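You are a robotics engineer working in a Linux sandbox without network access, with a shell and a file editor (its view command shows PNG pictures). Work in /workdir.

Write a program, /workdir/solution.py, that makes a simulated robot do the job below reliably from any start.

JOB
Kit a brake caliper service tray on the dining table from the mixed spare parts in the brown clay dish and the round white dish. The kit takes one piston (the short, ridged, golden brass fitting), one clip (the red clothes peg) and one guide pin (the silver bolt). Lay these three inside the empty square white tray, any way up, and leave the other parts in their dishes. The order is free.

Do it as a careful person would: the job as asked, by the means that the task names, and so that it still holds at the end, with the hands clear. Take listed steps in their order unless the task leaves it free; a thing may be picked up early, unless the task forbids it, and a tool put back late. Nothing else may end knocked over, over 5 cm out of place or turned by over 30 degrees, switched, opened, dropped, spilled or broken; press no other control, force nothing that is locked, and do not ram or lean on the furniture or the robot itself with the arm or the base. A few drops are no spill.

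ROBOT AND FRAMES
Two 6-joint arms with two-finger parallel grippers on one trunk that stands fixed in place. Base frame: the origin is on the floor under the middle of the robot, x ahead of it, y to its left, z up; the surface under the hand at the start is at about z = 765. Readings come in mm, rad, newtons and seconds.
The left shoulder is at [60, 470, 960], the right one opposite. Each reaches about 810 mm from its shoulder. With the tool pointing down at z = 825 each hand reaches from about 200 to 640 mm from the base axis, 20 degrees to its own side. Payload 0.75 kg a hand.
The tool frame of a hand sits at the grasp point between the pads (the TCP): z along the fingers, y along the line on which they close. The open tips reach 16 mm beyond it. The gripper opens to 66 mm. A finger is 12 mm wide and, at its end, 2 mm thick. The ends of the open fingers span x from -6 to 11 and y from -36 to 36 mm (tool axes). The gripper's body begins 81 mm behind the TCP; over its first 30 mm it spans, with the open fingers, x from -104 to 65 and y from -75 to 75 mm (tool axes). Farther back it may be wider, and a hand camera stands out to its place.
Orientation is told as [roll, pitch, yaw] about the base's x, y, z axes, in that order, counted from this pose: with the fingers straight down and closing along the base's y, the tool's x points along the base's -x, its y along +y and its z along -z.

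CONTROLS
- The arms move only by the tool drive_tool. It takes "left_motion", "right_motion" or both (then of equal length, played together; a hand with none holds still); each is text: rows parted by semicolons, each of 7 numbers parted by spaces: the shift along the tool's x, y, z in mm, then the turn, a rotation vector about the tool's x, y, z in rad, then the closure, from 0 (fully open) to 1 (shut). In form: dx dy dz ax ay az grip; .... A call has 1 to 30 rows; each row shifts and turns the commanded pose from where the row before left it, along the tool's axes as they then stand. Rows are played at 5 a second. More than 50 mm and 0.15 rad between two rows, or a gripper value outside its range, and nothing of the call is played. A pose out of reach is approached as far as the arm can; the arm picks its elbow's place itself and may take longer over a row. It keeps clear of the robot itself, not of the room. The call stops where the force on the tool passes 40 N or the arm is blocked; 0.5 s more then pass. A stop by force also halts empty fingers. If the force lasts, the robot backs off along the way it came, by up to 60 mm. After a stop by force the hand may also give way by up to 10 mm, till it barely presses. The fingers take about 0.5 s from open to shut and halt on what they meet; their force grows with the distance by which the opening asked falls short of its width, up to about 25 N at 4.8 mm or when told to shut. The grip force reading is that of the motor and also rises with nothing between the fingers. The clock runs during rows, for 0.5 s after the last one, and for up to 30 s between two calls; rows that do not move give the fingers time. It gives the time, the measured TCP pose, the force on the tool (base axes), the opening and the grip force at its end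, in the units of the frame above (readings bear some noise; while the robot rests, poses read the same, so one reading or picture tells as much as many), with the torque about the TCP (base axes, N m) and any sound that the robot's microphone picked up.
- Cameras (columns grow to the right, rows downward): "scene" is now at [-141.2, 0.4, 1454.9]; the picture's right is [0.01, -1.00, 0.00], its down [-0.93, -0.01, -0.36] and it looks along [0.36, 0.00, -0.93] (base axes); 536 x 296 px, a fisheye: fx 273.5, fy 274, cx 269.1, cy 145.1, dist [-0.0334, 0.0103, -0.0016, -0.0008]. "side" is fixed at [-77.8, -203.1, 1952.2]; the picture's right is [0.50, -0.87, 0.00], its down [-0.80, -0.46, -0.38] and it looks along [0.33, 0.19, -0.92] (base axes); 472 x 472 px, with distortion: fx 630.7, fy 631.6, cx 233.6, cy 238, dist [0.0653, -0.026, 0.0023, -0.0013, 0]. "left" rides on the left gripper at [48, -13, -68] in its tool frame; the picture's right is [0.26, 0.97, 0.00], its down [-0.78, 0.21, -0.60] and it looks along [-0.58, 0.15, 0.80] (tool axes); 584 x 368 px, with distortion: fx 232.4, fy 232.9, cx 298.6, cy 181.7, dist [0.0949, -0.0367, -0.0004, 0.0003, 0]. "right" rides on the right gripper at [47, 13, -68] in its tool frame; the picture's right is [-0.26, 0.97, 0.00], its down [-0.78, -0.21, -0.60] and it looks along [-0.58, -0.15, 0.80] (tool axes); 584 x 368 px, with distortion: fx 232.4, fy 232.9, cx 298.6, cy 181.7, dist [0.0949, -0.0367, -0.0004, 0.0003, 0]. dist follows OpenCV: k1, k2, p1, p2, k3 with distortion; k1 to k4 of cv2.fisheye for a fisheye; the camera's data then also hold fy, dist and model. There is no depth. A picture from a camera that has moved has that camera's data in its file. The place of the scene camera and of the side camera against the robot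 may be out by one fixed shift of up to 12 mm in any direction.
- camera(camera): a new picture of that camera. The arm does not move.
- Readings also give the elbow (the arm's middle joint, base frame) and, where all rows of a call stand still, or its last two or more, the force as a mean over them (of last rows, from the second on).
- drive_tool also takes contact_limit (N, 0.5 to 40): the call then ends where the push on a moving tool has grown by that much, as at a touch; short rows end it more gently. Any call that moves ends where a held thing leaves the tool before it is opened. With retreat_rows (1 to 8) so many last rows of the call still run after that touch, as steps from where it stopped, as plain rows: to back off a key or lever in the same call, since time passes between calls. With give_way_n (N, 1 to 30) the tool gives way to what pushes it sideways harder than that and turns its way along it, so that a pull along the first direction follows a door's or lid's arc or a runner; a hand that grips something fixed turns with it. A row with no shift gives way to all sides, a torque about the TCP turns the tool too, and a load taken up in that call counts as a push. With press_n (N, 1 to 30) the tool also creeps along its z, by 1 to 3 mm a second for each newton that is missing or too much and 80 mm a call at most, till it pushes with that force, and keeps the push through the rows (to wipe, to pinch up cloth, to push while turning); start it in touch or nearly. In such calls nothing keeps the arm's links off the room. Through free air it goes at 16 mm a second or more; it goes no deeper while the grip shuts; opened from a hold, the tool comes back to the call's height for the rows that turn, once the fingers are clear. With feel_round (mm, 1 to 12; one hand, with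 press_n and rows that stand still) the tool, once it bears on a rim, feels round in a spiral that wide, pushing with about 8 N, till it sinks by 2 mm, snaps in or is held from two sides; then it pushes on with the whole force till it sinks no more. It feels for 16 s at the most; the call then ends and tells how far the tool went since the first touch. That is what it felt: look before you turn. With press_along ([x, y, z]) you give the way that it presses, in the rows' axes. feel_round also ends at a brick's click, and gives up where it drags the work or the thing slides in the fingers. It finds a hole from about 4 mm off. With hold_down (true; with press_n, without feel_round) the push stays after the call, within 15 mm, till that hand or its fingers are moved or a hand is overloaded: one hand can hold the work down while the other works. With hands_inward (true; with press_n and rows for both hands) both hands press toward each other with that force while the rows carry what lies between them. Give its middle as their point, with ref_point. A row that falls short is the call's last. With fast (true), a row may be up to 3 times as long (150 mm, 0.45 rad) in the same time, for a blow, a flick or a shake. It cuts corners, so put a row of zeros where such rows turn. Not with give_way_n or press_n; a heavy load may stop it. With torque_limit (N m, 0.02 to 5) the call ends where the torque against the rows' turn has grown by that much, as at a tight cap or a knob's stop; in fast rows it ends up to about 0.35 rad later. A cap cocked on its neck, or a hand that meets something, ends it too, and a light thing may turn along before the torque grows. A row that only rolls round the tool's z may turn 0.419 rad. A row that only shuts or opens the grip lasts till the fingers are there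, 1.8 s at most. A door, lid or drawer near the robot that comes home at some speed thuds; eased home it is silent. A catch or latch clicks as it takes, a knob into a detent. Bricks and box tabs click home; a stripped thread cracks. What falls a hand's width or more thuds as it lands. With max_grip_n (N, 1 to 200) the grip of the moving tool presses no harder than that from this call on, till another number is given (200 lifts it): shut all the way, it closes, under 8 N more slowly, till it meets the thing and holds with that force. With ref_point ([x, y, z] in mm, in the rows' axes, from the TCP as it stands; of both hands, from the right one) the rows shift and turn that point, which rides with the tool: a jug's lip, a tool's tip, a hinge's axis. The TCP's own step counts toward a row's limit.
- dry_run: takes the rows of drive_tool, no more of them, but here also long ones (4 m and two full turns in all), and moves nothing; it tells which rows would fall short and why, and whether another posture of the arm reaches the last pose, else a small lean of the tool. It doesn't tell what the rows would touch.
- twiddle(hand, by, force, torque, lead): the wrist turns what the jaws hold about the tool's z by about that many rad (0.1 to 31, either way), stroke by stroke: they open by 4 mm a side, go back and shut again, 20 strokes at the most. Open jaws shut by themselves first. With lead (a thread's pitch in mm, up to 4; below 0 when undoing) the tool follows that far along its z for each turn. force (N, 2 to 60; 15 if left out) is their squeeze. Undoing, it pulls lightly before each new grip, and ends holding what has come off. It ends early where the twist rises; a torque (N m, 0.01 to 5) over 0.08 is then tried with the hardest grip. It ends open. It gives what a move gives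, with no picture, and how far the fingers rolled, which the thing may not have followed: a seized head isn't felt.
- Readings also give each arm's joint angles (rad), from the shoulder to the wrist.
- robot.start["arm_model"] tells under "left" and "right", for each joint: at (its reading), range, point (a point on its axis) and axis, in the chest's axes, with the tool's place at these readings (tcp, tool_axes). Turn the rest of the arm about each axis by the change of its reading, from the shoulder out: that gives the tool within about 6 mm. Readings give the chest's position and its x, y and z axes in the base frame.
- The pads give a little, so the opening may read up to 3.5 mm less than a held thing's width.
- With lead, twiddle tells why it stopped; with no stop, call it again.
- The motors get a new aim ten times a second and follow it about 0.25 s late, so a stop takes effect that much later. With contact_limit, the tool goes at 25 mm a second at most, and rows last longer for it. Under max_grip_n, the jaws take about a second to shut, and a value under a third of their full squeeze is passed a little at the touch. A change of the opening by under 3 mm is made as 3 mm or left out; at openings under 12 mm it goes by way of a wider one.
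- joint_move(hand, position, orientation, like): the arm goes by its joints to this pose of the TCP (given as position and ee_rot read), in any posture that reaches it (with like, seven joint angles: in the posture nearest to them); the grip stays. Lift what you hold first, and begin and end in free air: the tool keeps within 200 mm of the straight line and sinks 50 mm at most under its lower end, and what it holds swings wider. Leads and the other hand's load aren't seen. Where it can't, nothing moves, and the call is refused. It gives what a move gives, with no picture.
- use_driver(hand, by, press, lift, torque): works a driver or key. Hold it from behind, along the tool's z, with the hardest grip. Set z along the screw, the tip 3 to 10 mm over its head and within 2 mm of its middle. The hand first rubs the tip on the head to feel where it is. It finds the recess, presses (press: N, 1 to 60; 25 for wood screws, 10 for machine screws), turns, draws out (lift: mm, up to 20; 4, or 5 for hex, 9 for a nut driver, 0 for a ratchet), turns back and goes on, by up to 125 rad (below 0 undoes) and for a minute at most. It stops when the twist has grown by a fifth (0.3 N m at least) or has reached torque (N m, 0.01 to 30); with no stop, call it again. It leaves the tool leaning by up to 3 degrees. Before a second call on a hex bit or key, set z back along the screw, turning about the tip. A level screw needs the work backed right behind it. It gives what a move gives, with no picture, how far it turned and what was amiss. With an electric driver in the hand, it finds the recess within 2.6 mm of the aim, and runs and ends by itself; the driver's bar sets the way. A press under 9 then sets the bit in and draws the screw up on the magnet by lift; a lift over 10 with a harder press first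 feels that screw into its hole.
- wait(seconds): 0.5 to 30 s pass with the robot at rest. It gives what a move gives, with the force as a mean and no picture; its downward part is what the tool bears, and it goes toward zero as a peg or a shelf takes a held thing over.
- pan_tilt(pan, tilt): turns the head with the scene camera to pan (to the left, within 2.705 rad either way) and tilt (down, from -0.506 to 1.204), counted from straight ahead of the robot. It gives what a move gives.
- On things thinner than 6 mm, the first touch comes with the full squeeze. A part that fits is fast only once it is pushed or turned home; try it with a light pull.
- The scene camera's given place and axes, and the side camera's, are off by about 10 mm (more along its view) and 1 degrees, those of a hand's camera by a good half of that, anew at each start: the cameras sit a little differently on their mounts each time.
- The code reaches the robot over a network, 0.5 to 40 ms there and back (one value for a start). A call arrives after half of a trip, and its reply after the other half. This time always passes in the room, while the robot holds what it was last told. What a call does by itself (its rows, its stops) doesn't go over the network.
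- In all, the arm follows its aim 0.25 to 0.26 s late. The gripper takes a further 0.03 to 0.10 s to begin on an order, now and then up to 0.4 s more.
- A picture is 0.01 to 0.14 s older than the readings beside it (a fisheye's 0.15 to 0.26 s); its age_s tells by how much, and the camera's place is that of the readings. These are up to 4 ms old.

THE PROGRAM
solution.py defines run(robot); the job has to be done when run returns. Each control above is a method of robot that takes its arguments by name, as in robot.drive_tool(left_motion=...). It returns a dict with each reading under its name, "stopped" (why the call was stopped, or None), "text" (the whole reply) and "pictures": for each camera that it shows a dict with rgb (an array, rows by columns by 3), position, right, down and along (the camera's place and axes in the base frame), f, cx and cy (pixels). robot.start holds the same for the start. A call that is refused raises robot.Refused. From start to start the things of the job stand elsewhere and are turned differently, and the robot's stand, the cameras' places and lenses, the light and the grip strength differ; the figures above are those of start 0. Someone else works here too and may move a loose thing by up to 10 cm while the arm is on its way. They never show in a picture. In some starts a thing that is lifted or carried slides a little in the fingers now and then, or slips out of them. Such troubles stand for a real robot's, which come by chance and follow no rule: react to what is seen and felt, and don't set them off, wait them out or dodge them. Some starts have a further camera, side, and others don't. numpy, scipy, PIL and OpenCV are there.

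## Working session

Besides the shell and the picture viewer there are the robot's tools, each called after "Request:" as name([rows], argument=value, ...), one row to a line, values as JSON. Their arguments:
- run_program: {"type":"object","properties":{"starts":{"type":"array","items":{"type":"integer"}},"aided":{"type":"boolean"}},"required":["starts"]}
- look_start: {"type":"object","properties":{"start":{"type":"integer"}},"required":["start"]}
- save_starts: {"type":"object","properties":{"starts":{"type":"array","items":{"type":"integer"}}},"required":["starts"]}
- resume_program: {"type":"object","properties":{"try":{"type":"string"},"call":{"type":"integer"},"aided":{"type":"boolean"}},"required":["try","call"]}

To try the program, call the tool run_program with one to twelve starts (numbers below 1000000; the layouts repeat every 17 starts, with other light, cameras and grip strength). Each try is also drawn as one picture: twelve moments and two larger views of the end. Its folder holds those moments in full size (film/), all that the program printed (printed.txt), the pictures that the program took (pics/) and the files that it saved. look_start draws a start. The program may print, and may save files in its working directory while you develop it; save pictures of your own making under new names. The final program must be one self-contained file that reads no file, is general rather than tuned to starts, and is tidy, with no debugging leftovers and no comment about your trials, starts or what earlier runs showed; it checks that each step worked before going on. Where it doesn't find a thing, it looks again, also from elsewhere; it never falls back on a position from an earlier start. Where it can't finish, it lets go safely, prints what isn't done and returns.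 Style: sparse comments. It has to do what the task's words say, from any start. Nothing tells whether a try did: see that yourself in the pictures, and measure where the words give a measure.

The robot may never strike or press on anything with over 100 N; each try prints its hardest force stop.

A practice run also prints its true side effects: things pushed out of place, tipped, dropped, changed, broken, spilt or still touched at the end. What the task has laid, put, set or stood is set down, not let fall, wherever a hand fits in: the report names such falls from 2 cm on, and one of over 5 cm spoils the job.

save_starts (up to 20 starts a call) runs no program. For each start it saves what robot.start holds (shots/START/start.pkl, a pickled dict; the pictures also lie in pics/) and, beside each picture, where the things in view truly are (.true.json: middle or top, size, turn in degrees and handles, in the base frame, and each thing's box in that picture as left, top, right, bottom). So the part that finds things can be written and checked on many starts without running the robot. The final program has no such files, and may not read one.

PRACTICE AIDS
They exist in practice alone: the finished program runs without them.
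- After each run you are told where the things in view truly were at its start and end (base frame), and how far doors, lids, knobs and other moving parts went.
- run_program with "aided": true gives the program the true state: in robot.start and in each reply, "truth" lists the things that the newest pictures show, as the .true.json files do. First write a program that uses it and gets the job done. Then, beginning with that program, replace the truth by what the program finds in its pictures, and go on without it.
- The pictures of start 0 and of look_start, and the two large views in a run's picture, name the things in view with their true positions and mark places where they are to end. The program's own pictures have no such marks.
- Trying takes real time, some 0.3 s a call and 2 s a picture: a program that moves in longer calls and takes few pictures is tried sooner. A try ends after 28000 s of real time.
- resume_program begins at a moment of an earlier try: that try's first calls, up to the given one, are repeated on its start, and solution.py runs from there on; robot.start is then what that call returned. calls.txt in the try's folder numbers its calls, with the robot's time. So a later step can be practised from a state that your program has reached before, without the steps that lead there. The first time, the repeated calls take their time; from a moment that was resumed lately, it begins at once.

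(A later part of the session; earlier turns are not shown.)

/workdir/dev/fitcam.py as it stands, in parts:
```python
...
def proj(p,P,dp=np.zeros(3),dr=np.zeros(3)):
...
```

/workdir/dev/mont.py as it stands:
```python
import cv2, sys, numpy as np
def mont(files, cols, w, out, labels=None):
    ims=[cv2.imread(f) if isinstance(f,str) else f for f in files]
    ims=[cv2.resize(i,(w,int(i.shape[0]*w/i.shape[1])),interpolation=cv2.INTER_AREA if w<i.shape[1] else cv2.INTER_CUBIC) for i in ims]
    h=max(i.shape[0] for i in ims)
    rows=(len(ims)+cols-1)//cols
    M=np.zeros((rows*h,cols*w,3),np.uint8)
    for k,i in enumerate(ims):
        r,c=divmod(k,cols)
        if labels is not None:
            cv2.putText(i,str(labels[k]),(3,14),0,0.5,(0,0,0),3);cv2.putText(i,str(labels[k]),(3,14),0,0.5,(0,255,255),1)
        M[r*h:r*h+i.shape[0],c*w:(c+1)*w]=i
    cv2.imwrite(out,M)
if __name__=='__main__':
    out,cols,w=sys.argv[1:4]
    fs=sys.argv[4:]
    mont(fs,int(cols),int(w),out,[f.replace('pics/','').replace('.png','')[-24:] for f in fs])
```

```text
   MOVED 95 clothes peg held over coach bolt [420.0, 30.0, 777.0] -89.0 -> [415.0, 29.0, 777.0] -89.0
   MOVED 96 clothes peg held away hose coupling [447.0, 61.0, 781.0] -88.0 -> [443.0, 57.0, 781.0] -87.0
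   MOVED 96 clothes peg held away enamel tray [410.0, 42.0, 776.0] -90.0 -> [406.0, 37.0, 776.0] -89.0
   MOVED 96 clothes peg held away coach bolt [415.0, 29.0, 777.0] -89.0 -> [411.0, 25.0, 777.0] -89.0
  now [376.0, 22.0, 773.0] -88.0 0

start 4: the program ran to its end; ended at 90 s after 103 calls; force stops 0; side effects: none; picture: runs/005_start4/film.png
truly, at the start (base frame, mm): hose coupling middle [385.0, 347.0, 782.0], turned -90.0 degrees; enamel tray middle [370.0, 147.0, 776.0], turned -90.0 degrees; clothes peg middle [340.0, -53.0, 773.0], turned -90.0 degrees; coach bolt middle [405.0, -53.0, 777.0], turned -90.0 degrees; clothes peg jaw middle [340.0, -58.0, 781.0], turned to -0.0 degrees (shut 0.0, open 11.0); saucer dish middle [370.0, -53.0, 777.0], turned -90.0 degrees; hex nut middle [373.0, -93.0, 774.0], turned -90.0 degrees; basil plant middle [592.0, -5.0, 943.0], turned -82.0 degrees; clay casserole dish middle [410.0, 347.0, 787.0], turned -90.0 degrees; battery cell middle [440.0, 347.0, 778.0], turned -90.0 degrees; plant saucer middle [595.0, -7.0, 774.0], turned -82.0 degrees
truly, at the end (base frame, mm): hose coupling middle [396.0, 162.0, 781.0], turned -94.0 degrees; enamel tray middle [358.0, 148.0, 776.0], turned -89.0 degrees; clothes peg middle [323.0, 166.0, 773.0], turned -93.0 degrees; coach bolt middle [359.0, 166.0, 777.0], turned -93.0 degrees; clay casserole dish middle [393.0, 350.0, 787.0], turned -91.0 degrees; battery cell middle [424.0, 349.0, 778.0], turned -91.0 degrees; clothes peg jaw middle [323.0, 160.0, 781.0], turned to -0.0 degrees (shut 0.0, open 11.0); hex nut middle [371.0, -88.0, 774.0], turned -93.0 degrees
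truly, parts that move: clothes peg jaw turns from 0 (shut) to 11 (open) degrees: -0 at the start, -0 to -0 on the way, -0 at the end
, 5.9), (1.6, 10.3), (0.2, 16.2)] at [ 1.6 -1.3  0.3] bias [ -6.1   4.5 -10.8]
   MOVED 19 descend battery cell [437.0, 347.0, 778.0] -91.0 -> [434.0, 348.0, 778.0] -91.0
   MOVED 20 hose coupling held close clay casserole dish [404.0, 349.0, 787.0] -91.0 -> [393.0, 350.0, 787.0] -91.0
   MOVED 20 hose coupling held close battery cell [434.0, 348.0, 778.0] -91.0 -> [424.0, 349.0, 778.0] -91.0
  width 20.9 20.9 z 848.1
  touch [(3.3, 4.5), (4.2, 5.6), (3.1, 5.4), (2.6, 8.2), (-0.1, 10.0), (0.6, 15.8)] at [ 2.  -1.8  0.2] bias [ -5.9   3.9 -13.2]
   MOVED 34 hose coupling held over enamel tray [369.0, 147.0, 776.0] -90.0 -> [365.0, 148.0, 776.0] -90.0
  now [401.0, 163.0, 781.0] -94.0 0
coach bolt left lean [  0. -15.] [0. 0.]
  settle 1 [0.3 0.7 0.6] bias [-1.7 -1.7 -0.7] [-0.1 -0.4  0.3]
  touch [(4.3, 5.3), (3.9, 4.5), (1.1, 6.9), (1.4, 7.7), (0.7, 11.9)] at [ 1.  -2.3  2. ] bias [ -4.9   3.4 -11.2]
   MOVED 51 descend basil plant [592.0, -5.0, 943.0] -82.0 -> [592.0, -4.0, 946.0] -82.0
   MOVED 52 coach bolt held close clothes peg [341.0, -52.0, 773.0] -91.0 -> [346.0, -51.0, 773.0] -92.0
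   MOVED 52 coach bolt held close saucer dish [371.0, -53.0, 777.0] -91.0 -> [377.0, -52.0, 777.0] -91.0
   MOVED 52 coach bolt held close hex nut [374.0, -93.0, 774.0] -91.0 -> [378.0, -92.0, 774.0] -91.0
   MOVED 52 coach bolt held close basil plant [592.0, -4.0, 946.0] -82.0 -> [590.0, -5.0, 943.0] -83.0
  width 13.0 13.0 z 808.8
  touch [(3.8, 5.8), (3.0, 4.4), (0.8, 8.7), (1.5, 10.9)] at [ 2.  -1.9  4.9] bias [ -5.9   5.6 -10.9]
  now [363.0, 167.0, 777.0] -93.0 0
clothes peg left lean [-3. -6.] [0. 0.]
  settle 1 [0.5 0.2 1. ] bias [-2.6 -3.  -0.1] [-0.1 -0.6  0.1]
  touch [(5.5, 4.0), (3.4, 6.0), (0.5, 6.1), (1.7, 10.8)] at [ 1.  -1.8  2.1] bias [-5.4  1.8 -7.2]
   MOVED 81 clothes peg held close saucer dish [376.0, -51.0, 777.0] -91.0 -> [371.0, -50.0, 777.0] -91.0
   MOVED 81 clothes peg held close hex nut [377.0, -91.0, 774.0] -92.0 -> [372.0, -90.0, 774.0] -92.0
  width 10.7 10.7 z 811.3
  touch [(3.3, 5.2), (4.0, 5.6), (1.7, 8.3), (2.0, 9.0), (1.9, 13.5), (0.0, 16.1)] at [ 2.7 -2.1  0.7] bias [ -9.    5.  -13.7]
   MOVED 95 clothes peg held over hose coupling [401.0, 161.0, 781.0] -94.0 -> [396.0, 162.0, 781.0] -94.0
   MOVED 95 clothes peg held over enamel tray [364.0, 147.0, 776.0] -90.0 -> [358.0, 148.0, 776.0] -89.0
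   MOVED 95 clothes peg held over coach bolt [363.0, 165.0, 777.0] -93.0 -> [359.0, 166.0, 777.0] -93.0
  now [323.0, 166.0, 773.0] -93.0 0

start 5: the program ran to its end; ended at 89 s after 101 calls; force stops 1, the hardest at 117 N; side effects: none; picture: runs/005_start5/film.png
truly, at the start (base frame, mm): hose coupling middle [385.0, 380.0, 782.0], turned -90.0 degrees; enamel tray middle [370.0, 180.0, 776.0], turned -90.0 degrees; clothes peg middle [340.0, -20.0, 773.0], turned -90.0 degrees; coach bolt middle [405.0, -20.0, 777.0], turned -90.0 degrees; clay casserole dish middle [410.0, 380.0, 787.0], turned -90.0 degrees; battery cell middle [440.0, 380.0, 778.0], turned -90.0 degrees; clothes peg jaw middle [340.0, -25.0, 781.0], turned to -0.0 degrees (shut 0.0, open 11.0); saucer dish middle [370.0, -20.0, 777.0], turned -90.0 degrees; hex nut middle [373.0, -60.0, 774.0], turned -90.0 degrees; basil plant middle [592.0, 27.0, 943.0], turned -82.0 degrees; woven tablecloth middle [703.0, 277.0, 717.0], its own corners [[128.0, 974.0, 464.0], [230.0, -577.0, 532.0], [1236.0, -541.0, 530.0], [1203.0, 1015.0, 472.0]], 63% lying open; plant saucer middle [595.0, 25.0, 774.0], turned -82.0 degrees
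truly, at the end (base frame, mm): hose coupling middle [402.0, 172.0, 781.0], turned -104.0 degrees; enamel tray middle [367.0, 173.0, 776.0], turned -92.0 degrees; clothes peg middle [329.0, 199.0, 773.0], turned -93.0 degrees; coach bolt middle [363.0, 184.0, 777.0], turned -98.0 degrees; clay casserole dish middle [395.0, 383.0, 787.0], turned -93.0 degrees; battery cell middle [427.0, 381.0, 778.0], turned -93.0 degrees; clothes peg jaw middle [329.0, 194.0, 781.0], turned to -0.0 degrees (shut 0.0, open 11.0)
truly, parts that move: clothes peg jaw turns from 0 (shut) to 11 (open) degrees: -0 at the start, -0 to -0 on the way, -0 at the end
787.0] -92.0 -> [402.0, 382.0, 787.0] -92.0
   MOVED 20 descend battery cell [436.0, 380.0, 778.0] -92.0 -> [433.0, 381.0, 778.0] -92.0
   MOVED 21 hose coupling held close clay casserole dish [402.0, 382.0, 787.0] -92.0 -> [395.0, 383.0, 787.0] -93.0
   MOVED 21 hose coupling held close battery cell [433.0, 381.0, 778.0] -92.0 -> [427.0, 381.0, 778.0] -93.0
  width 20.8 20.8 z 849.9
  touch [(4.0, 5.2), (3.2, 4.8), (4.0, 4.5), (1.2, 9.0), (0.2, 12.9)] at [ 1.6 -0.6  1.7] bias [ -5.6   0.7 -11.2]
   MOVED 34 hose coupling held over enamel tray [371.0, 180.0, 776.0] -90.0 -> [365.0, 180.0, 776.0] -90.0
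  now [402.0, 197.0, 781.0] -93.0 0
coach bolt left lean [ 0. -6.] [0. 0.]
  settle 1 [-1.   1.   0.4] bias [-2.4 -4.   0.5] [-0.3 -0.8 -0.1]
   MOVED 46 descend clothes peg [340.0, -20.0, 773.0] -90.0 -> [340.0, -20.0, 776.0] -90.0
  touch [(6.3, 7.2), (0.7, 7.5), (0.1, 9.2)] at [ 1.5 -1.3  6.8] bias [-6.9  0.3 -7.8]
   MOVED 49 descend clothes peg [340.0, -20.0, 777.0] -90.0 -> [340.0, -20.0, 774.0] -90.0
  width 13.2 12.8 z 810.7
  touch [(3.5, 6.0), (3.3, 6.1), (2.6, 7.2), (0.2, 11.2), (1.0, 11.8)] at [ 3.  -1.5  3.7] bias [ -9.6   1.6 -13.2]
  now [364.0, 199.0, 777.0] -93.0 0
clothes peg left lean [-3.  0.] [0. 0.]
  settle 1 [ 0.5 -0.3  1.5] bias [-5.7 -2.3 -3.6] [-0.8 -0.4  0.1]
  touch [(4.2, 5.0), (2.1, 10.3), (0.0, 11.8)] at [-0.3 -0.4  3.9] bias [-5.  -1.2 -9. ]
   MOVED 79 clothes peg held close saucer dish [368.0, -19.0, 777.0] -90.0 -> [373.0, -19.0, 777.0] -90.0
   MOVED 79 clothes peg held close hex nut [371.0, -59.0, 774.0] -90.0 -> [379.0, -59.0, 774.0] -89.0
   MOVED 80 clothes peg held close saucer dish [373.0, -19.0, 777.0] -90.0 -> [371.0, -17.0, 777.0] -91.0
   MOVED 80 clothes peg held close hex nut [379.0, -59.0, 774.0] -89.0 -> [377.0, -57.0, 774.0] -90.0
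  width 10.4 10.4 z 813.8
   MOVED 91 clothes peg held over hose coupling [402.0, 195.0, 781.0] -93.0 -> [402.0, 171.0, 781.0] -104.0
   MOVED 91 clothes peg held over enamel tray [364.0, 179.0, 776.0] -90.0 -> [367.0, 173.0, 776.0] -92.0
   MOVED 91 clothes peg held over coach bolt [365.0, 198.0, 777.0] -93.0 -> [363.0, 184.0, 777.0] -98.0
   STOP 92 clothes peg held over stopped in row 1 (left hand): the force on the tool passed its limit at 117 N (the readings are from after the stop); the commanded pose is now the me
  touch [(4.6, 5.2), (3.3, 5.1), (3.2, 5.0), (2.8, 6.8), (0.3, 14.7), (0.0, 0.7)] at [ 2.5 -2.1  1.2] bias [ -8.2   1.4 -10.7]
  now [329.0, 199.0, 773.0] -93.0 0

start 6: the program ran to its end; ended at 107 s after 116 calls; force stops 0; side effects: none; picture: runs/005_start6/film.png
truly, at the start (base frame, mm): hose coupling middle [385.0, 283.0, 782.0], turned -90.0 degrees; enamel tray middle [370.0, 83.0, 776.0], turned -90.0 degrees; clothes peg middle [340.0, -117.0, 773.0], turned -90.0 degrees; coach bolt middle [405.0, -117.0, 777.0], turned -90.0 degrees; clay casserole dish middle [410.0, 283.0, 787.0], turned -90.0 degrees; battery cell middle [440.0, 283.0, 778.0], turned -90.0 degrees; clothes peg jaw middle [340.0, -122.0, 781.0], turned to -0.0 degrees (shut 0.0, open 11.0); saucer dish middle [370.0, -117.0, 777.0], turned -90.0 degrees; hex nut middle [373.0, -157.0, 774.0], turned -90.0 degrees; basil plant middle [592.0, -70.0, 943.0], turned -82.0 degrees; woven tablecloth middle [703.0, 277.0, 717.0], its own corners [[128.0, 974.0, 464.0], [230.0, -577.0, 532.0], [1236.0, -541.0, 530.0], [1203.0, 1015.0, 472.0]], 63% lying open; plant saucer middle [595.0, -72.0, 774.0], turned -82.0 degrees
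truly, at the end (base frame, mm): hose coupling middle [407.0, 107.0, 781.0], turned -81.0 degrees; enamel tray middle [373.0, 87.0, 776.0], turned -90.0 degrees; clothes peg middle [332.0, 72.0, 773.0], turned -90.0 degrees; coach bolt middle [366.0, 72.0, 777.0], turned -90.0 degrees; clay casserole dish middle [401.0, 287.0, 787.0], turned -92.0 degrees; battery cell middle [432.0, 286.0, 778.0], turned -92.0 degrees; hex nut middle [371.0, -158.0, 774.0], turned -88.0 degrees; saucer dish middle [366.0, -119.0, 777.0], turned -88.0 degrees; clothes peg jaw middle [332.0, 67.0, 781.0], turned to -0.0 degrees (shut 0.0, open 11.0)
truly, parts that move: clothes peg jaw turns from 0 (shut) to 11 (open) degrees: -0 at the start, -0 to -0 on the way, -0 at the end
hose coupling left lean [-3.  0.] [0. 0.]
  settle 1 [-0.2 -0.1 -0.2] bias [-5.1  0.8 -7.9] [-1.1  0.1  0.1]
  touch [(3.6, 7.0), (2.8, 6.8), (2.2, 10.5), (0.3, 18.2), (0.2, 21.5)] at [ 2.5 -2.  -0.8] bias [ -9.2   5.5 -15.6]
   MOVED 20 descend hose coupling [381.0, 285.0, 782.0] -92.0 -> [377.0, 287.0, 782.0] -92.0
   MOVED 20 descend clay casserole dish [405.0, 284.0, 787.0] -92.0 -> [402.0, 287.0, 787.0] -92.0
   MOVED 20 descend battery cell [436.0, 283.0, 778.0] -92.0 -> [432.0, 285.0, 778.0] -92.0
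  width 20.9 20.9 z 848.2
  touch [(3.5, 4.0), (3.1, 4.4), (2.8, 5.4), (4.0, 5.3), (2.7, 9.3), (-0.2, 11.9), (0.4, 15.3)] at [ 2.2 -1.7 -2. ] bias [ -8.1   1.9 -14.5]
   MOVED 36 hose coupling held over enamel tray [370.0, 83.0, 776.0] -91.0 -> [373.0, 84.0, 776.0] -91.0
  now [406.0, 105.0, 781.0] -81.0 0
coach bolt right lean [ 0. -6.] [ -3. -12.]
  settle 1 [ 0.5  0.4 -0.2] bias [ 0.3  2.9 -5.1] [ 0.  -0.1 -0.2]
  touch [(2.2, 5.0), (3.7, 6.3), (3.9, 4.9), (0.9, 8.7), (0.7, 10.7)] at [ 0.9  1.9 -0.3] bias [ -3.7  -3.9 -13.3]
  width 13.0 13.0 z 822.1
  touch [(4.0, 6.1), (4.3, 3.9), (1.6, 4.9), (4.8, 4.8), (2.8, 5.7), (0.1, 8.2), (0.5, 9.1)] at [ 1.2  1.9 -0.5] bias [ -5.5  -2.8 -16. ]
  now [365.0, 72.0, 777.0] -90.0 0
clothes peg right lean [ 3. -6.] [ 0. -9.]
  settle 1 [-1.4 -0.3  0.3] bias [-4.  -0.5 -8.2] [ 0.8  0.7 -0.1]
  touch [(4.8, 6.0), (3.4, 6.4), (1.3, 9.3), (0.7, 13.2)] at [-0.3  0.1 -0.9] bias [ -0.9  -0.1 -12.3]
  width 10.4 10.4 z 825.6
   MOVED 106 clothes peg held over hose coupling [407.0, 108.0, 781.0] -81.0 -> [409.0, 110.0, 781.0] -82.0
  touch [(3.4, 5.3), (3.2, 4.7), (3.0, 4.7), (3.8, 4.9), (3.4, 5.2), (1.9, 8.1), (1.5, 8.3), (1.1, 10.1), (-0.1, 11.1)] at [ 1.8  2.8 -4.6] bias [ -5.   -3.6 -18.9]
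   MOVED 107 clothes peg held over hose coupling [409.0, 110.0, 781.0] -82.0 -> [407.0, 108.0, 781.0] -81.0
  now [332.0, 72.0, 773.0] -90.0 0

start 9: the program ran to its end; ended at 100 s after 106 calls; force stops 0; side effects: none; picture: runs/005_start9/film.png
truly, at the start (base frame, mm): hose coupling middle [385.0, 212.0, 782.0], turned -90.0 degrees; enamel tray middle [370.0, 12.0, 776.0], turned -90.0 degrees; clothes peg middle [340.0, -188.0, 773.0], turned -90.0 degrees; coach bolt middle [405.0, -188.0, 777.0], turned -90.0 degrees; clay casserole dish middle [410.0, 212.0, 787.0], turned -90.0 degrees; battery cell middle [440.0, 212.0, 778.0], turned -90.0 degrees; clothes peg jaw middle [340.0, -193.0, 781.0], turned to -0.0 degrees (shut 0.0, open 11.0); saucer dish middle [370.0, -188.0, 777.0], turned -90.0 degrees; hex nut middle [373.0, -228.0, 774.0], turned -90.0 degrees; basil plant middle [592.0, -141.0, 943.0], turned -82.0 degrees; plant saucer middle [595.0, -143.0, 774.0], turned -82.0 degrees
truly, at the end (base frame, mm): hose coupling middle [402.0, 31.0, 781.0], turned -86.0 degrees; enamel tray middle [371.0, 11.0, 776.0], turned -89.0 degrees; clothes peg middle [337.0, -4.0, 773.0], turned -92.0 degrees; coach bolt middle [372.0, -3.0, 777.0], turned -91.0 degrees; hex nut middle [368.0, -230.0, 774.0], turned -89.0 degrees; clay casserole dish middle [401.0, 213.0, 787.0], turned -92.0 degrees; saucer dish middle [362.0, -190.0, 777.0], turned -89.0 degrees; battery cell middle [430.0, 213.0, 778.0], turned -91.0 degrees
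truly, parts that move: clothes peg jaw turns from 0 (shut) to 11 (open) degrees: -0 at the start, -0 to -0 on the way, -0 at the end
hose coupling left lean [-3.  0.] [0. 0.]
  settle 1 [ 1.  -0.1  0.5] bias [-3.4  1.5 -6.6] [-0.3  0.6  0.1]
  touch [(3.4, 6.0), (2.7, 7.8), (3.1, 7.7), (0.3, 13.5), (0.7, 17.0)] at [ 1.5 -1.2 -0.4] bias [ -6.6   5.3 -14.7]
   MOVED 20 descend hose coupling [380.0, 211.0, 781.0] -90.0 -> [376.0, 215.0, 782.0] -92.0
   MOVED 20 descend clay casserole dish [405.0, 211.0, 787.0] -90.0 -> [402.0, 213.0, 787.0] -92.0
   MOVED 20 descend battery cell [435.0, 211.0, 777.0] -90.0 -> [431.0, 213.0, 778.0] -91.0
  width 20.8 20.8 z 844.6
  touch [(3.2, 4.6), (5.7, 4.5), (0.7, 5.0), (4.8, 3.9), (2.4, 7.0), (0.2, 8.9), (0.1, 12.9)] at [ 0.7 -0.9 -1.5] bias [ -3.8   1.4 -15. ]
  now [403.0, 30.0, 781.0] -87.0 0
coach bolt right lean [3. 0.] [0. 0.]
  settle 1 [-0.5  0.  -0. ] bias [-4.1 -2.4 -7.8] [ 0.6  0.7 -0.2]
  touch [(1.2, 10.9), (0.7, 14.7)] at [1.9 1.9 6.6] bias [ -6.9  -5.1 -12.4]
  width 12.8 12.8 z 822.2
  touch [(3.5, 4.6), (4.6, 4.6), (1.4, 10.3), (0.5, 12.3)] at [1.4 2.2 6.3] bias [ -5.   -4.8 -12.3]
  now [370.0, -4.0, 777.0] -92.0 0
clothes peg right lean [3. 0.] [0. 0.]
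  settle 1 [-1.  -0.9  0.3] bias [-4.2 -2.8 -6.5] [0.6 0.6 0.1]
  touch [(3.7, 6.3), (3.3, 6.0), (0.9, 11.8), (0.1, 19.0)] at [0.7 1.1 1.3] bias [ -4.8  -4.5 -12.8]
   MOVED 84 descend saucer dish [370.0, -188.0, 777.0] -89.0 -> [368.0, -190.0, 777.0] -89.0
   MOVED 85 clothes peg held close saucer dish [368.0, -190.0, 777.0] -89.0 -> [362.0, -190.0, 777.0] -89.0
   MOVED 85 clothes peg held close hex nut [372.0, -229.0, 774.0] -89.0 -> [368.0, -230.0, 774.0] -89.0
  width 10.2 10.2 z 827.0
  touch [(4.0, 4.9), (3.6, 5.8), (2.7, 4.9), (2.0, 7.4), (0.0, 10.9)] at [1.1 2.  2.6] bias [ -5.2  -5.  -12.1]
  now [337.0, -4.0, 773.0] -92.0 0

start 10: the program ran to its end; ended at 103 s after 108 calls; force stops 0; side effects: none; picture: runs/005_start10/film.png
truly, at the start (base frame, mm): hose coupling middle [501.0, 250.0, 782.0], turned -90.0 degrees; enamel tray middle [486.0, 50.0, 776.0], turned -90.0 degrees; clothes peg middle [456.0, -150.0, 773.0], turned -90.0 degrees; coach bolt middle [521.0, -150.0, 777.0], turned -90.0 degrees; clothes peg jaw middle [456.0, -155.0, 781.0], turned to -0.0 degrees (shut 0.0, open 11.0); saucer dish middle [486.0, -150.0, 777.0], turned -90.0 degrees; hex nut middle [489.0, -190.0, 774.0], turned -90.0 degrees; basil plant middle [707.0, -103.0, 943.0], turned -82.0 degrees; clay casserole dish middle [526.0, 250.0, 787.0], turned -90.0 degrees; plant saucer middle [710.0, -105.0, 774.0], turned -82.0 degrees; battery cell middle [556.0, 250.0, 778.0], turned -90.0 degrees
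truly, at the end (base frame, mm): hose coupling middle [508.0, 65.0, 781.0], turned -90.0 degrees; enamel tray middle [469.0, 47.0, 776.0], turned -90.0 degrees; clothes peg middle [440.0, 31.0, 773.0], turned -93.0 degrees; coach bolt middle [474.0, 32.0, 777.0], turned -92.0 degrees; clay casserole dish middle [504.0, 254.0, 787.0], turned -91.0 degrees; battery cell middle [533.0, 253.0, 778.0], turned -92.0 degrees; hex nut middle [490.0, -195.0, 774.0], turned -92.0 degrees; saucer dish middle [482.0, -155.0, 777.0], turned -90.0 degrees
truly, parts that move: clothes peg jaw turns from 0 (shut) to 11 (open) degrees: -0 at the start, -0 to -0 on the way, -0 at the end
4] bias [ -6.9  -5.3 -14.7]
   MOVED 56 descend clothes peg [457.0, -151.0, 779.0] -89.0 -> [456.0, -150.0, 773.0] -89.0
   MOVED 56 descend saucer dish [487.0, -150.0, 780.0] -89.0 -> [485.0, -150.0, 777.0] -90.0
   MOVED 56 descend hex nut [491.0, -190.0, 776.0] -89.0 -> [489.0, -190.0, 774.0] -90.0
  width 12.7 12.7 z 816.9
  touch [(3.6, 5.5), (2.8, 6.7), (0.5, 8.0), (0.2, 8.9)] at [ 2.7  2.3 10.3] bias [ -8.4  -4.3 -16.3]
  now [482.0, 36.0, 777.0] -92.0 0
clothes peg right lean [-3. -6.] [ -9. -12.]
  settle 1 [-0.1 -0.3  0.1] bias [-0.4  2.7 -4.2] [-0.1 -0.2 -0.3]
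  touch [(2.5, 6.4), (2.4, 6.5), (3.6, 6.1), (1.2, 12.4), (-0.1, 15.5)] at [1.5 2.  2.4] bias [ -6.5  -5.1 -15.1]
   MOVED 86 descend clothes peg [455.0, -150.0, 773.0] -89.0 -> [453.0, -152.0, 773.0] -89.0
   MOVED 86 descend saucer dish [485.0, -150.0, 777.0] -90.0 -> [483.0, -152.0, 777.0] -90.0
   MOVED 86 descend hex nut [489.0, -190.0, 774.0] -90.0 -> [487.0, -192.0, 774.0] -90.0
   MOVED 87 clothes peg held close saucer dish [483.0, -152.0, 777.0] -90.0 -> [487.0, -152.0, 777.0] -90.0
   MOVED 87 clothes peg held close hex nut [487.0, -192.0, 774.0] -90.0 -> [494.0, -192.0, 774.0] -92.0
   MOVED 88 clothes peg held close saucer dish [487.0, -152.0, 777.0] -90.0 -> [482.0, -155.0, 777.0] -90.0
   MOVED 88 clothes peg held close hex nut [494.0, -192.0, 774.0] -92.0 -> [490.0, -195.0, 774.0] -92.0
  width 10.5 10.5 z 820.9
  touch [(4.9, 4.4), (2.0, 5.3), (4.2, 5.9), (-0.5, 7.7), (2.4, 8.7)] at [2.3 2.2 4.6] bias [ -8.1  -3.1 -14.1]
   MOVED 99 clothes peg held over hose coupling [517.0, 71.0, 781.0] -90.0 -> [515.0, 69.0, 781.0] -90.0
   MOVED 99 clothes peg held over enamel tray [480.0, 54.0, 776.0] -90.0 -> [477.0, 51.0, 776.0] -90.0
   MOVED 99 clothes peg held over coach bolt [483.0, 38.0, 777.0] -92.0 -> [481.0, 36.0, 777.0] -92.0
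   MOVED 100 clothes peg held over hose coupling [515.0, 69.0, 781.0] -90.0 -> [512.0, 68.0, 781.0] -91.0
   MOVED 100 clothes peg held over enamel tray [477.0, 51.0, 776.0] -90.0 -> [473.0, 51.0, 776.0] -90.0
   MOVED 100 clothes peg held over coach bolt [481.0, 36.0, 777.0] -92.0 -> [478.0, 35.0, 777.0] -93.0
   MOVED 101 clothes peg held away hose coupling [512.0, 68.0, 781.0] -91.0 -> [508.0, 65.0, 781.0] -90.0
   MOVED 101 clothes peg held away enamel tray [473.0, 51.0, 776.0] -90.0 -> [469.0, 47.0, 776.0] -90.0
   MOVED 101 clothes peg held away coach bolt [478.0, 35.0, 777.0] -93.0 -> [474.0, 32.0, 777.0] -92.0
  now [440.0, 31.0, 773.0] -93.0 0

start 11: the program ran to its end; ended at 92 s after 97 calls; force stops 0; side effects: none; picture: runs/005_start11/film.png
truly, at the start (base frame, mm): hose coupling middle [385.0, 92.0, 782.0], turned -90.0 degrees; enamel tray middle [370.0, -108.0, 776.0], turned -90.0 degrees; clothes peg middle [340.0, -308.0, 773.0], turned -90.0 degrees; coach bolt middle [405.0, -308.0, 777.0], turned -90.0 degrees; clay casserole dish middle [410.0, 92.0, 787.0], turned -90.0 degrees; battery cell middle [440.0, 92.0, 778.0], turned -90.0 degrees; basil plant middle [592.0, -261.0, 943.0], turned -82.0 degrees; hex nut middle [373.0, -348.0, 774.0], turned -90.0 degrees; saucer dish middle [370.0, -308.0, 777.0], turned -90.0 degrees; clothes peg jaw middle [340.0, -313.0, 781.0], turned to -0.0 degrees (shut 0.0, open 11.0); plant saucer middle [595.0, -263.0, 774.0], turned -82.0 degrees
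truly, at the end (base frame, mm): hose coupling middle [407.0, -121.0, 781.0], turned -94.0 degrees; enamel tray middle [370.0, -106.0, 776.0], turned -90.0 degrees; clothes peg middle [336.0, -123.0, 773.0], turned -95.0 degrees; coach bolt middle [370.0, -124.0, 777.0], turned -94.0 degrees; hex nut middle [369.0, -348.0, 774.0], turned -90.0 degrees; saucer dish middle [365.0, -308.0, 777.0], turned -91.0 degrees; basil plant middle [591.0, -261.0, 943.0], turned -82.0 degrees; clothes peg jaw middle [335.0, -128.0, 781.0], turned to -0.0 degrees (shut 0.0, open 11.0); plant saucer middle [595.0, -263.0, 774.0], turned -82.0 degrees; clay casserole dish middle [408.0, 91.0, 787.0], turned -89.0 degrees
truly, parts that move: clothes peg jaw turns from 0 (shut) to 11 (open) degrees: -0 at the start, -0 to -0 on the way, -0 at the end
hose coupling right lean [  3. -24.] [0. 0.]
  settle 1 [ 0.1 -0.6  0.4] bias [-2.8  3.8  2. ] [ 0.7 -0.6 -0.2]
  touch [(3.6, 4.7), (3.9, 6.3), (3.8, 5.8), (1.1, 7.5), (0.4, 8.9)] at [ 0.6  0.8 -0.4] bias [-4.7  3.  -6.1]
  width 20.8 20.8 z 825.6
  touch [(0.6, 8.4), (0.8, 12.1)] at [ 2.1  1.9 11.3] bias [ -3.   -2.8 -10.3]
  now [406.0, -124.0, 781.0] -94.0 0
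coach bolt right lean [3. 0.] [0. 0.]
  settle 1 [ 0.4 -1.1  0.2] bias [-3.   0.4 -5.6] [ 0.9 -0.2 -0.2]
  touch [(1.8, 8.8), (0.4, 12.9)] at [1.8 1.6 5.4] bias [-5.2 -2.3 -9. ]
  width 12.8 12.8 z 827.3
  touch [(4.1, 4.4), (2.3, 4.9), (1.1, 8.7), (0.1, 12.3)] at [1.9 1.5 4.7] bias [ -5.1  -0.3 -10.7]
  now [369.0, -125.0, 777.0] -94.0 0
clothes peg right lean [3. 0.] [0. 0.]
  settle 1 [-0.8  0.7  0.2] bias [-3.9  1.  -5.9] [ 0.7 -0.1 -0.3]
  touch [(3.8, 5.2), (3.7, 7.1), (1.3, 13.7), (0.0, 20.1)] at [2.3 2.  0. ] bias [ -6.2  -2.6 -10.9]
   MOVED 75 clothes peg held close saucer dish [370.0, -308.0, 777.0] -90.0 -> [365.0, -308.0, 777.0] -91.0
   MOVED 75 clothes peg held close hex nut [373.0, -348.0, 774.0] -90.0 -> [369.0, -348.0, 774.0] -90.0
  width 10.4 10.4 z 829.7
  touch [(4.1, 5.1), (3.9, 4.9), (3.0, 5.2), (3.2, 7.0), (0.2, 10.9), (0.0, 13.5)] at [ 2.5  2.6 -0.9] bias [ -6.9  -3.3 -12.1]
  now [336.0, -123.0, 773.0] -95.0 0

start 12: the program ran to its end; ended at 99 s after 103 calls; force stops 0; side effects: none; picture: runs/005_start12/film.png
truly, at the start (base frame, mm): hose coupling middle [385.0, 204.0, 782.0], turned -90.0 degrees; enamel tray middle [370.0, 4.0, 776.0], turned -90.0 degrees; coach bolt middle [405.0, -196.0, 777.0], turned -90.0 degrees; hex nut middle [373.0, -236.0, 774.0], turned -90.0 degrees; clothes peg jaw middle [340.0, -201.0, 781.0], turned to -0.0 degrees (shut 0.0, open 11.0); saucer dish middle [370.0, -196.0, 777.0], turned -90.0 degrees; basil plant middle [592.0, -148.0, 943.0], turned -82.0 degrees; clay casserole dish middle [410.0, 204.0, 787.0], turned -90.0 degrees; battery cell middle [440.0, 204.0, 778.0], turned -90.0 degrees; plant saucer middle [595.0, -150.0, 774.0], turned -82.0 degrees
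truly, at the end (base frame, mm): hose coupling middle [404.0, 14.0, 781.0], turned -91.0 degrees; enamel tray middle [368.0, 4.0, 776.0], turned -90.0 degrees; clothes peg middle [335.0, -13.0, 773.0], turned -88.0 degrees; coach bolt middle [371.0, -11.0, 777.0], turned -88.0 degrees; hex nut middle [369.0, -239.0, 774.0], turned -87.0 degrees; saucer dish middle [361.0, -200.0, 777.0], turned -87.0 degrees; clay casserole dish middle [406.0, 206.0, 787.0], turned -89.0 degrees; battery cell middle [438.0, 207.0, 778.0], turned -88.0 degrees
truly, parts that move: clothes peg jaw turns from 0 (shut) to 11 (open) degrees: -0 at the start, -0 to -0 on the way, -0 at the end
hose coupling left lean [-3.  0.] [0. 0.]
  settle 1 [-0.8  0.7 -0.9] bias [-5.6  2.8 -8.6] [-0.8  0.9  0.4]
  touch [(1.9, 9.5), (4.8, 6.0), (0.7, 12.2), (0.1, 19.0)] at [ 1.1 -1.3  2.1] bias [ -8.1   6.7 -15.7]
   MOVED 19 descend hose coupling [381.0, 202.0, 782.0] -88.0 -> [378.0, 205.0, 782.0] -89.0
   MOVED 19 descend clay casserole dish [406.0, 203.0, 787.0] -88.0 -> [403.0, 205.0, 787.0] -89.0
   MOVED 19 descend battery cell [436.0, 204.0, 778.0] -88.0 -> [433.0, 206.0, 778.0] -89.0
   MOVED 20 hose coupling held close clay casserole dish [403.0, 205.0, 787.0] -89.0 -> [409.0, 205.0, 787.0] -89.0
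   MOVED 20 hose coupling held close battery cell [433.0, 206.0, 778.0] -89.0 -> [441.0, 206.0, 778.0] -88.0
   MOVED 21 hose coupling held close clay casserole dish [409.0, 205.0, 787.0] -89.0 -> [406.0, 206.0, 787.0] -89.0
  width 20.9 20.9 z 845.5
  touch [(8.2, 4.1), (0.6, 5.5), (3.7, 5.8), (0.5, 11.5), (0.3, 13.6)] at [ 1.6 -1.6  5. ] bias [ -6.1   5.5 -14.5]
  now [405.0, 15.0, 781.0] -91.0 0
coach bolt right lean [3. 0.] [0. 0.]
  settle 1 [-0.2 -1.1  1.5] bias [-3.4 -1.7 -6.3] [ 0.7  0.1 -0. ]
  touch [(2.0, 8.5), (0.6, 11.2), (0.3, 15.3)] at [1.9 2.2 5.5] bias [ -5.   -4.7 -13.3]
  width 13.0 13.0 z 823.2
  touch [(5.0, 4.6), (1.9, 7.8), (0.4, 8.5)] at [2.1 0.8 5.1] bias [-5.1 -2.2 -7.6]
  now [372.0, -10.0, 777.0] -88.0 0
clothes peg right lean [3. 0.] [0. 0.]
  settle 1 [-0.8  0.   1.2] bias [-4.7 -0.7 -5.1] [ 0.8  0.4 -0.1]
  touch [(3.7, 7.0), (3.5, 4.9), (1.4, 12.3), (0.0, 16.4)] at [1.8 2.1 0.7] bias [ -7.5  -4.3 -10.8]
   MOVED 82 clothes peg held close saucer dish [370.0, -197.0, 777.0] -90.0 -> [363.0, -199.0, 777.0] -89.0
   MOVED 82 clothes peg held close hex nut [373.0, -237.0, 774.0] -89.0 -> [369.0, -238.0, 774.0] -89.0
  width 10.4 10.4 z 825.7
  touch [(3.8, 4.7), (3.7, 5.2), (3.0, 5.5), (1.5, 6.6), (0.1, 9.5)] at [1.3 1.  0.2] bias [-6.9 -1.9 -9.7]
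  now [335.0, -13.0, 773.0] -88.0 0

start 16: the program ran to its end; ended at 101 s after 109 calls; force stops 0; side effects: none; picture: runs/005_start16/film.png
truly, at the start (base frame, mm): hose coupling middle [483.0, 250.0, 782.0], turned -90.0 degrees; enamel tray middle [468.0, 50.0, 776.0], turned -90.0 degrees; clothes peg middle [438.0, -150.0, 773.0], turned -90.0 degrees; coach bolt middle [503.0, -150.0, 777.0], turned -90.0 degrees; clothes peg jaw middle [438.0, -155.0, 781.0], turned to -0.0 degrees (shut 0.0, open 11.0); hex nut middle [471.0, -190.0, 774.0], turned -90.0 degrees; saucer dish middle [468.0, -150.0, 777.0], turned -90.0 degrees; clay casserole dish middle [508.0, 250.0, 787.0], turned -90.0 degrees; battery cell middle [538.0, 250.0, 778.0], turned -90.0 degrees; basil plant middle [690.0, -103.0, 943.0], turned -82.0 degrees; plant saucer middle [693.0, -105.0, 774.0], turned -82.0 degrees
truly, at the end (base frame, mm): hose coupling middle [492.0, 56.0, 781.0], turned -89.0 degrees; enamel tray middle [455.0, 38.0, 776.0], turned -89.0 degrees; clothes peg middle [423.0, 24.0, 773.0], turned -87.0 degrees; coach bolt middle [456.0, 27.0, 777.0], turned -90.0 degrees; clay casserole dish middle [488.0, 254.0, 787.0], turned -90.0 degrees; battery cell middle [519.0, 255.0, 778.0], turned -90.0 degrees; hex nut middle [477.0, -193.0, 774.0], turned -87.0 degrees; saucer dish middle [468.0, -153.0, 777.0], turned -87.0 degrees
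truly, parts that move: clothes peg jaw turns from 0 (shut) to 11 (open) degrees: -0 at the start, -0 to -0 on the way, -0 at the end
32.0, 251.0, 778.0] -91.0 -> [529.0, 252.0, 778.0] -91.0
   MOVED 21 hose coupling held close clay casserole dish [499.0, 253.0, 787.0] -91.0 -> [490.0, 254.0, 787.0] -90.0
   MOVED 21 hose coupling held close battery cell [529.0, 252.0, 778.0] -91.0 -> [520.0, 254.0, 778.0] -90.0
  width 20.9 20.9 z 842.0
  touch [(5.3, 4.5), (4.7, 3.7), (0.5, 7.2), (0.8, 9.1)] at [ 1.3 -1.4  4.5] bias [ -3.7   2.9 -10.5]
  now [504.0, 66.0, 781.0] -90.0 0
coach bolt right lean [-3. -9.] [ -9. -18.]
  settle 1 [-0.1 -0.6 -0.9] bias [ 0.2  1.  -4.5] [-0.  -0.1 -0.3]
  touch [(4.3, 4.7), (2.4, 4.4), (1.7, 7.4), (0.6, 11.2)] at [1.8 2.1 3.4] bias [ -4.6  -4.8 -13. ]
  width 12.8 12.8 z 817.6
  touch [(3.7, 5.5), (3.4, 5.6), (1.1, 7.8), (2.1, 7.4), (2.7, 8.6), (0.0, 9.8), (0.3, 11.1)] at [1.  1.8 2.3] bias [ -6.3  -7.1 -18.8]
   MOVED 69 coach bolt held over hose coupling [504.0, 67.0, 781.0] -90.0 -> [502.0, 64.0, 781.0] -89.0
   MOVED 69 coach bolt held over enamel tray [468.0, 50.0, 776.0] -90.0 -> [466.0, 47.0, 776.0] -90.0
   MOVED 70 coach bolt held over hose coupling [502.0, 64.0, 781.0] -89.0 -> [498.0, 63.0, 781.0] -89.0
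   MOVED 70 coach bolt held over enamel tray [466.0, 47.0, 776.0] -90.0 -> [462.0, 45.0, 776.0] -90.0
   MOVED 71 coach bolt held away hose coupling [498.0, 63.0, 781.0] -89.0 -> [495.0, 59.0, 781.0] -89.0
   MOVED 71 coach bolt held away enamel tray [462.0, 45.0, 776.0] -90.0 -> [459.0, 42.0, 776.0] -90.0
  now [459.0, 30.0, 777.0] -91.0 0
clothes peg right lean [ 0. -6.] [-6. -9.]
  settle 1 [-0.4 -1.2 -0.3] bias [-3.5 -1.2 -8. ] [ 0.5  0.4 -0.2]
  touch [(3.5, 4.5), (3.3, 5.6), (1.6, 8.6), (-0.1, 12.6)] at [0.4 1.4 1. ] bias [ -3.4  -4.3 -14. ]
   MOVED 87 clothes peg held close saucer dish [468.0, -151.0, 777.0] -89.0 -> [471.0, -150.0, 777.0] -86.0
   MOVED 87 clothes peg held close hex nut [471.0, -191.0, 774.0] -89.0 -> [479.0, -191.0, 774.0] -87.0
   MOVED 88 clothes peg held close saucer dish [471.0, -150.0, 777.0] -86.0 -> [468.0, -153.0, 777.0] -87.0
   MOVED 88 clothes peg held close hex nut [479.0, -191.0, 774.0] -87.0 -> [476.0, -193.0, 774.0] -87.0
  width 10.3 10.3 z 821.5
  touch [(5.2, 4.1), (1.9, 6.5), (3.1, 5.2), (3.2, 6.1), (0.2, 7.6), (0.0, 9.9)] at [1.2 1.3 2.3] bias [ -5.4  -2.8 -15.3]
   MOVED 100 clothes peg held over hose coupling [496.0, 61.0, 781.0] -89.0 -> [495.0, 58.0, 781.0] -89.0
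   MOVED 100 clothes peg held over enamel tray [460.0, 43.0, 776.0] -90.0 -> [458.0, 41.0, 776.0] -90.0
  now [423.0, 24.0, 773.0] -87.0 0

start 25: the program ran to its end; ended at 88 s after 99 calls; force stops 0; side effects: none; picture: runs/005_start25/film.png
truly, at the start (base frame, mm): hose coupling middle [385.0, 389.0, 782.0], turned -90.0 degrees; enamel tray middle [370.0, 189.0, 776.0], turned -90.0 degrees; clothes peg middle [340.0, -11.0, 773.0], turned -90.0 degrees; coach bolt middle [405.0, -11.0, 777.0], turned -90.0 degrees; clothes peg jaw middle [340.0, -16.0, 781.0], turned to -0.0 degrees (shut 0.0, open 11.0); hex nut middle [373.0, -51.0, 774.0], turned -90.0 degrees; saucer dish middle [370.0, -11.0, 777.0], turned -90.0 degrees; clay casserole dish middle [410.0, 389.0, 787.0], turned -90.0 degrees; basil plant middle [592.0, 37.0, 943.0], turned -82.0 degrees; battery cell middle [440.0, 389.0, 778.0], turned -90.0 degrees; plant saucer middle [595.0, 35.0, 774.0], turned -82.0 degrees
truly, at the end (base frame, mm): hose coupling middle [400.0, 208.0, 781.0], turned -86.0 degrees; enamel tray middle [364.0, 190.0, 776.0], turned -90.0 degrees; clothes peg middle [328.0, 208.0, 773.0], turned -86.0 degrees; coach bolt middle [365.0, 204.0, 777.0], turned -88.0 degrees; clay casserole dish middle [393.0, 390.0, 787.0], turned -91.0 degrees; battery cell middle [425.0, 390.0, 778.0], turned -91.0 degrees; clothes peg jaw middle [328.0, 203.0, 781.0], turned to -0.0 degrees (shut 0.0, open 11.0)
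truly, parts that move: clothes peg jaw turns from 0 (shut) to 11 (open) degrees: -0 at the start, -0 to -0 on the way, -0 at the end
hose coupling left lean [-3.  0.] [0. 0.]
  settle 1 [0.3 0.8 0.9] bias [-3.3  0.9 -4. ] [-0.5  0.2  0.3]
   MOVED 16 descend hose coupling [384.0, 389.0, 782.0] -90.0 -> [381.0, 390.0, 782.0] -91.0
   MOVED 16 descend clay casserole dish [409.0, 389.0, 787.0] -90.0 -> [406.0, 390.0, 787.0] -91.0
   MOVED 16 descend battery cell [439.0, 389.0, 778.0] -90.0 -> [436.0, 389.0, 778.0] -91.0
  touch [(3.4, 6.9), (3.0, 8.0), (3.1, 8.5), (0.6, 16.4), (0.5, 23.1)] at [ 2.9 -0.7 -0.5] bias [ -7.9   3.8 -12. ]
   MOVED 20 descend hose coupling [383.0, 390.0, 782.0] -92.0 -> [380.0, 391.0, 782.0] -92.0
   MOVED 20 descend clay casserole dish [408.0, 390.0, 787.0] -92.0 -> [405.0, 390.0, 787.0] -92.0
   MOVED 20 descend battery cell [438.0, 389.0, 778.0] -92.0 -> [435.0, 389.0, 778.0] -92.0
   MOVED 21 hose coupling held close clay casserole dish [405.0, 390.0, 787.0] -92.0 -> [394.0, 390.0, 787.0] -90.0
   MOVED 21 hose coupling held close battery cell [435.0, 389.0, 778.0] -92.0 -> [426.0, 389.0, 778.0] -90.0
  width 21.0 21.0 z 847.3
  touch [(4.0, 5.5), (3.4, 4.6), (3.4, 4.4), (1.6, 8.7), (0.4, 16.8)] at [ 1.1 -0.1  0.1] bias [-5.6  1.1 -9.6]
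   MOVED 34 hose coupling held over enamel tray [370.0, 189.0, 776.0] -90.0 -> [365.0, 189.0, 776.0] -90.0
  now [400.0, 208.0, 781.0] -85.0 0
coach bolt left lean [-3. -6.] [0. 0.]
  settle 1 [-0.1 -0.2  1.1] bias [-2.6 -3.2  0.1] [ 0.1 -0.6  0.1]
  touch [(5.7, 3.6), (1.4, 8.2), (0.3, 9.5)] at [ 0.6 -2.5  5.4] bias [-4.1  1.7 -6.8]
   MOVED 51 coach bolt held close saucer dish [369.0, -12.0, 777.0] -91.0 -> [367.0, -10.0, 777.0] -91.0
  width 12.9 12.9 z 810.0
  touch [(4.4, 5.8), (1.3, 8.1), (1.0, 11.4)] at [ 2.5 -1.5  7.3] bias [-4.4  4.4 -9.8]
  now [364.0, 204.0, 777.0] -87.0 0
clothes peg left lean [-3.  0.] [0. 0.]
  settle 1 [-0.9  0.7  0.1] bias [-4.5 -0.8 -3.9] [-0.7  0.1  0.2]
  touch [(3.6, 5.1), (2.4, 6.6), (0.5, 8.2), (1.0, 10.8)] at [ 0.5 -1.8  2.4] bias [ -4.    2.5 -11.3]
   MOVED 78 clothes peg held close saucer dish [366.0, -10.0, 777.0] -91.0 -> [359.0, -9.0, 777.0] -91.0
   MOVED 78 clothes peg held close hex nut [369.0, -50.0, 774.0] -91.0 -> [365.0, -49.0, 774.0] -91.0
  width 10.4 10.4 z 813.4
   MOVED 89 clothes peg held over coach bolt [364.0, 204.0, 777.0] -87.0 -> [366.0, 202.0, 777.0] -87.0
  touch [(3.8, 5.8), (3.6, 6.0), (4.0, 6.7), (1.5, 10.2), (0.2, 15.9)] at [ 2.8 -2.2  1.6] bias [ -5.7   5.7 -11.1]
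  now [328.0, 208.0, 773.0] -86.0 0
```

```bash
cd /workdir && cat > dev/fingers.py <<'EOF'
import pickle,numpy as np,cv2,sys,glob
sys.path.insert(0,'/workdir/dev')
from fitcam import proj,Rot
from mont import mont
from scipy.ndimage import map_coordinates
from scipy.optimize import minimize
DOWN=np.diag([-1.,1,-1])
D=[]
for s in range(37):
    st=pickle.load(open(f'/workdir/shots/{s}/start.pkl','rb'))
    for h in ('left','right'):
        R=Rot.from_euler('xyz',st[h+'_ee_rot']).as_matrix()@DOWN;p=dict(st['pictures'][h])
        p['position']=(p['position']-st[h+'_position'])@R
        for k in('right','down','along'):p[k]=p[k]@R
        g=np.log(p['rgb'].max(2).astype(np.float32)+25)
        D.append((s,h,p,cv2.GaussianBlur(g,(0,0),1.2)))
def outline(m):
    w,a,b,c,d,t=m
    segs=[]
    for s in(-1,1):
        A=np.array([-w,33*s,16]);B=np.array([w,33*s,16]);C=B+[0,t*s,0]
        segs.append((np.linspace(A+30*np.array([-a,b*s,-1]),A,14),s))
        segs.append((np.linspace(A,B,8),s))
        segs.append((np.linspace(C,C+25*np.array([c,d*s,-1]),14),s))
    P=np.concatenate([q[:-1] for q,s in segs]);Q=np.concatenate([q[1:] for q,s in segs]);S=np.concatenate([[s]*(len(q)-1) for q,s in segs])
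    return P,Q,S
def score(p,g,m,offs,gap):
    P,Q,S=outline(m)
    a=proj(p,P-offs[:,None]);b=proj(p,Q-offs[:,None]);d=b-a;d/=np.linalg.norm(d,axis=-1,keepdims=True)
    n=np.stack([d[...,1],-d[...,0]],-1)*S[:,None];mid=(a+b)/2
    f=lambda u:map_coordinates(g,[u[...,1],u[...,0]],order=1,mode='nearest')
    return np.tanh((f(mid+gap*n)-f(mid-gap*n))/(.5 if gap>2 else 1.2)).mean(1)
def fit(p,g,m):
    o=np.zeros(3)
    for step,n,gap in((2,7,4),(1,3,2),(.4,3,1.2),(.15,3,1.2)):
        G=o+np.mgrid[-n:n+1,-n:n+1,-n:n+1].reshape(3,-1).T*step
        sc=score(p,g,m,G,gap);o=G[sc.argmax()]
    return o,sc.max()
m=np.array([4.5,.27,0,.27,.25,.7])
for it in range(5):
    O=[fit(p,g,m) for s,h,p,g in D]
    A=np.array([o for o,_ in O])
    print(m.round(3),A[0::2].mean(0).round(1),A[1::2].mean(0).round(1),A.std(0).round(1),np.abs(A).max(0),np.mean([s for _,s in O]).round(3),np.min([s for _,s in O]).round(3))
    m=minimize(lambda m:-np.mean([score(p,g,m,o[None],3 if it<1 else 1.2)[0] for (s,h,p,g),o in zip(D,A)]),m,method='Nelder-Mead',options=dict(maxfev=250,initial_simplex=np.vstack([m,m+np.diag([.3,.04,.04,.04,.04,.3])]))).x
ims=[]
for (s,h,p,g),(o,sc) in sorted(zip(D,O),key=lambda a:a[1][1])[:12]:
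    im=cv2.resize(p['rgb'][80:270,120:480,::-1].copy(),None,fx=2,fy=2)
    for u in proj(p,outline(m)[0]-o): cv2.circle(im,tuple(((u-[120,80]+.5)*2).astype(int)),2,(0,0,255),-1)
    ims.append(im)
mont(ims,4,450,'dev/m.png')
print(np.linalg.norm(A,axis=1).round(0))
EOF
python3 dev/fingers.py
```

```text
[4.5  0.27 0.   0.27 0.25 0.7 ] [-4.4 -0.2 -0.4] [-3.1 -0.   1.5] [4.7 3.5 6.2] [14.75  9.15 17.65] 0.315 0.175
[4.549 0.33  0.05  0.255 0.267 0.934] [-4.6 -0.4 -0. ] [-2.9  0.2  1. ] [4.7 3.5 5.7] [14.75  9.25 13.1 ] 0.334 0.188
[4.805 0.332 0.066 0.208 0.41  0.228] [-4.5 -0.4 -0. ] [-2.9  0.2  1. ] [4.7 3.5 5.9] [14.75  9.25 13.25] 0.346 0.205
[4.812 0.339 0.073 0.2   0.436 0.318] [-4.3 -0.4 -0.3] [-2.9  0.1  1.1] [4.7 3.6 6. ] [14.75  9.4  13.45] 0.349 0.21
[4.814 0.342 0.076 0.19  0.465 0.449] [-4.2 -0.4 -0.4] [-2.8  0.2  0.9] [4.7 3.7 6. ] [14.75  9.4  13.35] 0.352 0.215
[11.  7.  4. 12.  6.  6.  5.  7. 14. 12. 14. 17. 11. 12.  5.  5.  7.  7.
  6. 14. 10.  4.  7.  4. 19. 15.  5.  4.  6. 11.  8.  6. 10.  6.  5.  7.
  5. 11. 11.  7. 11.  2. 13.  8. 10.  8. 13.  3.  9.  3.  7.  7.  6.  6.
  5.  7. 10.  9. 13.  8. 12. 13.  2.  2.  9.  8. 11.  5.  5.  7.  8. 11.
 14.  9.]
```

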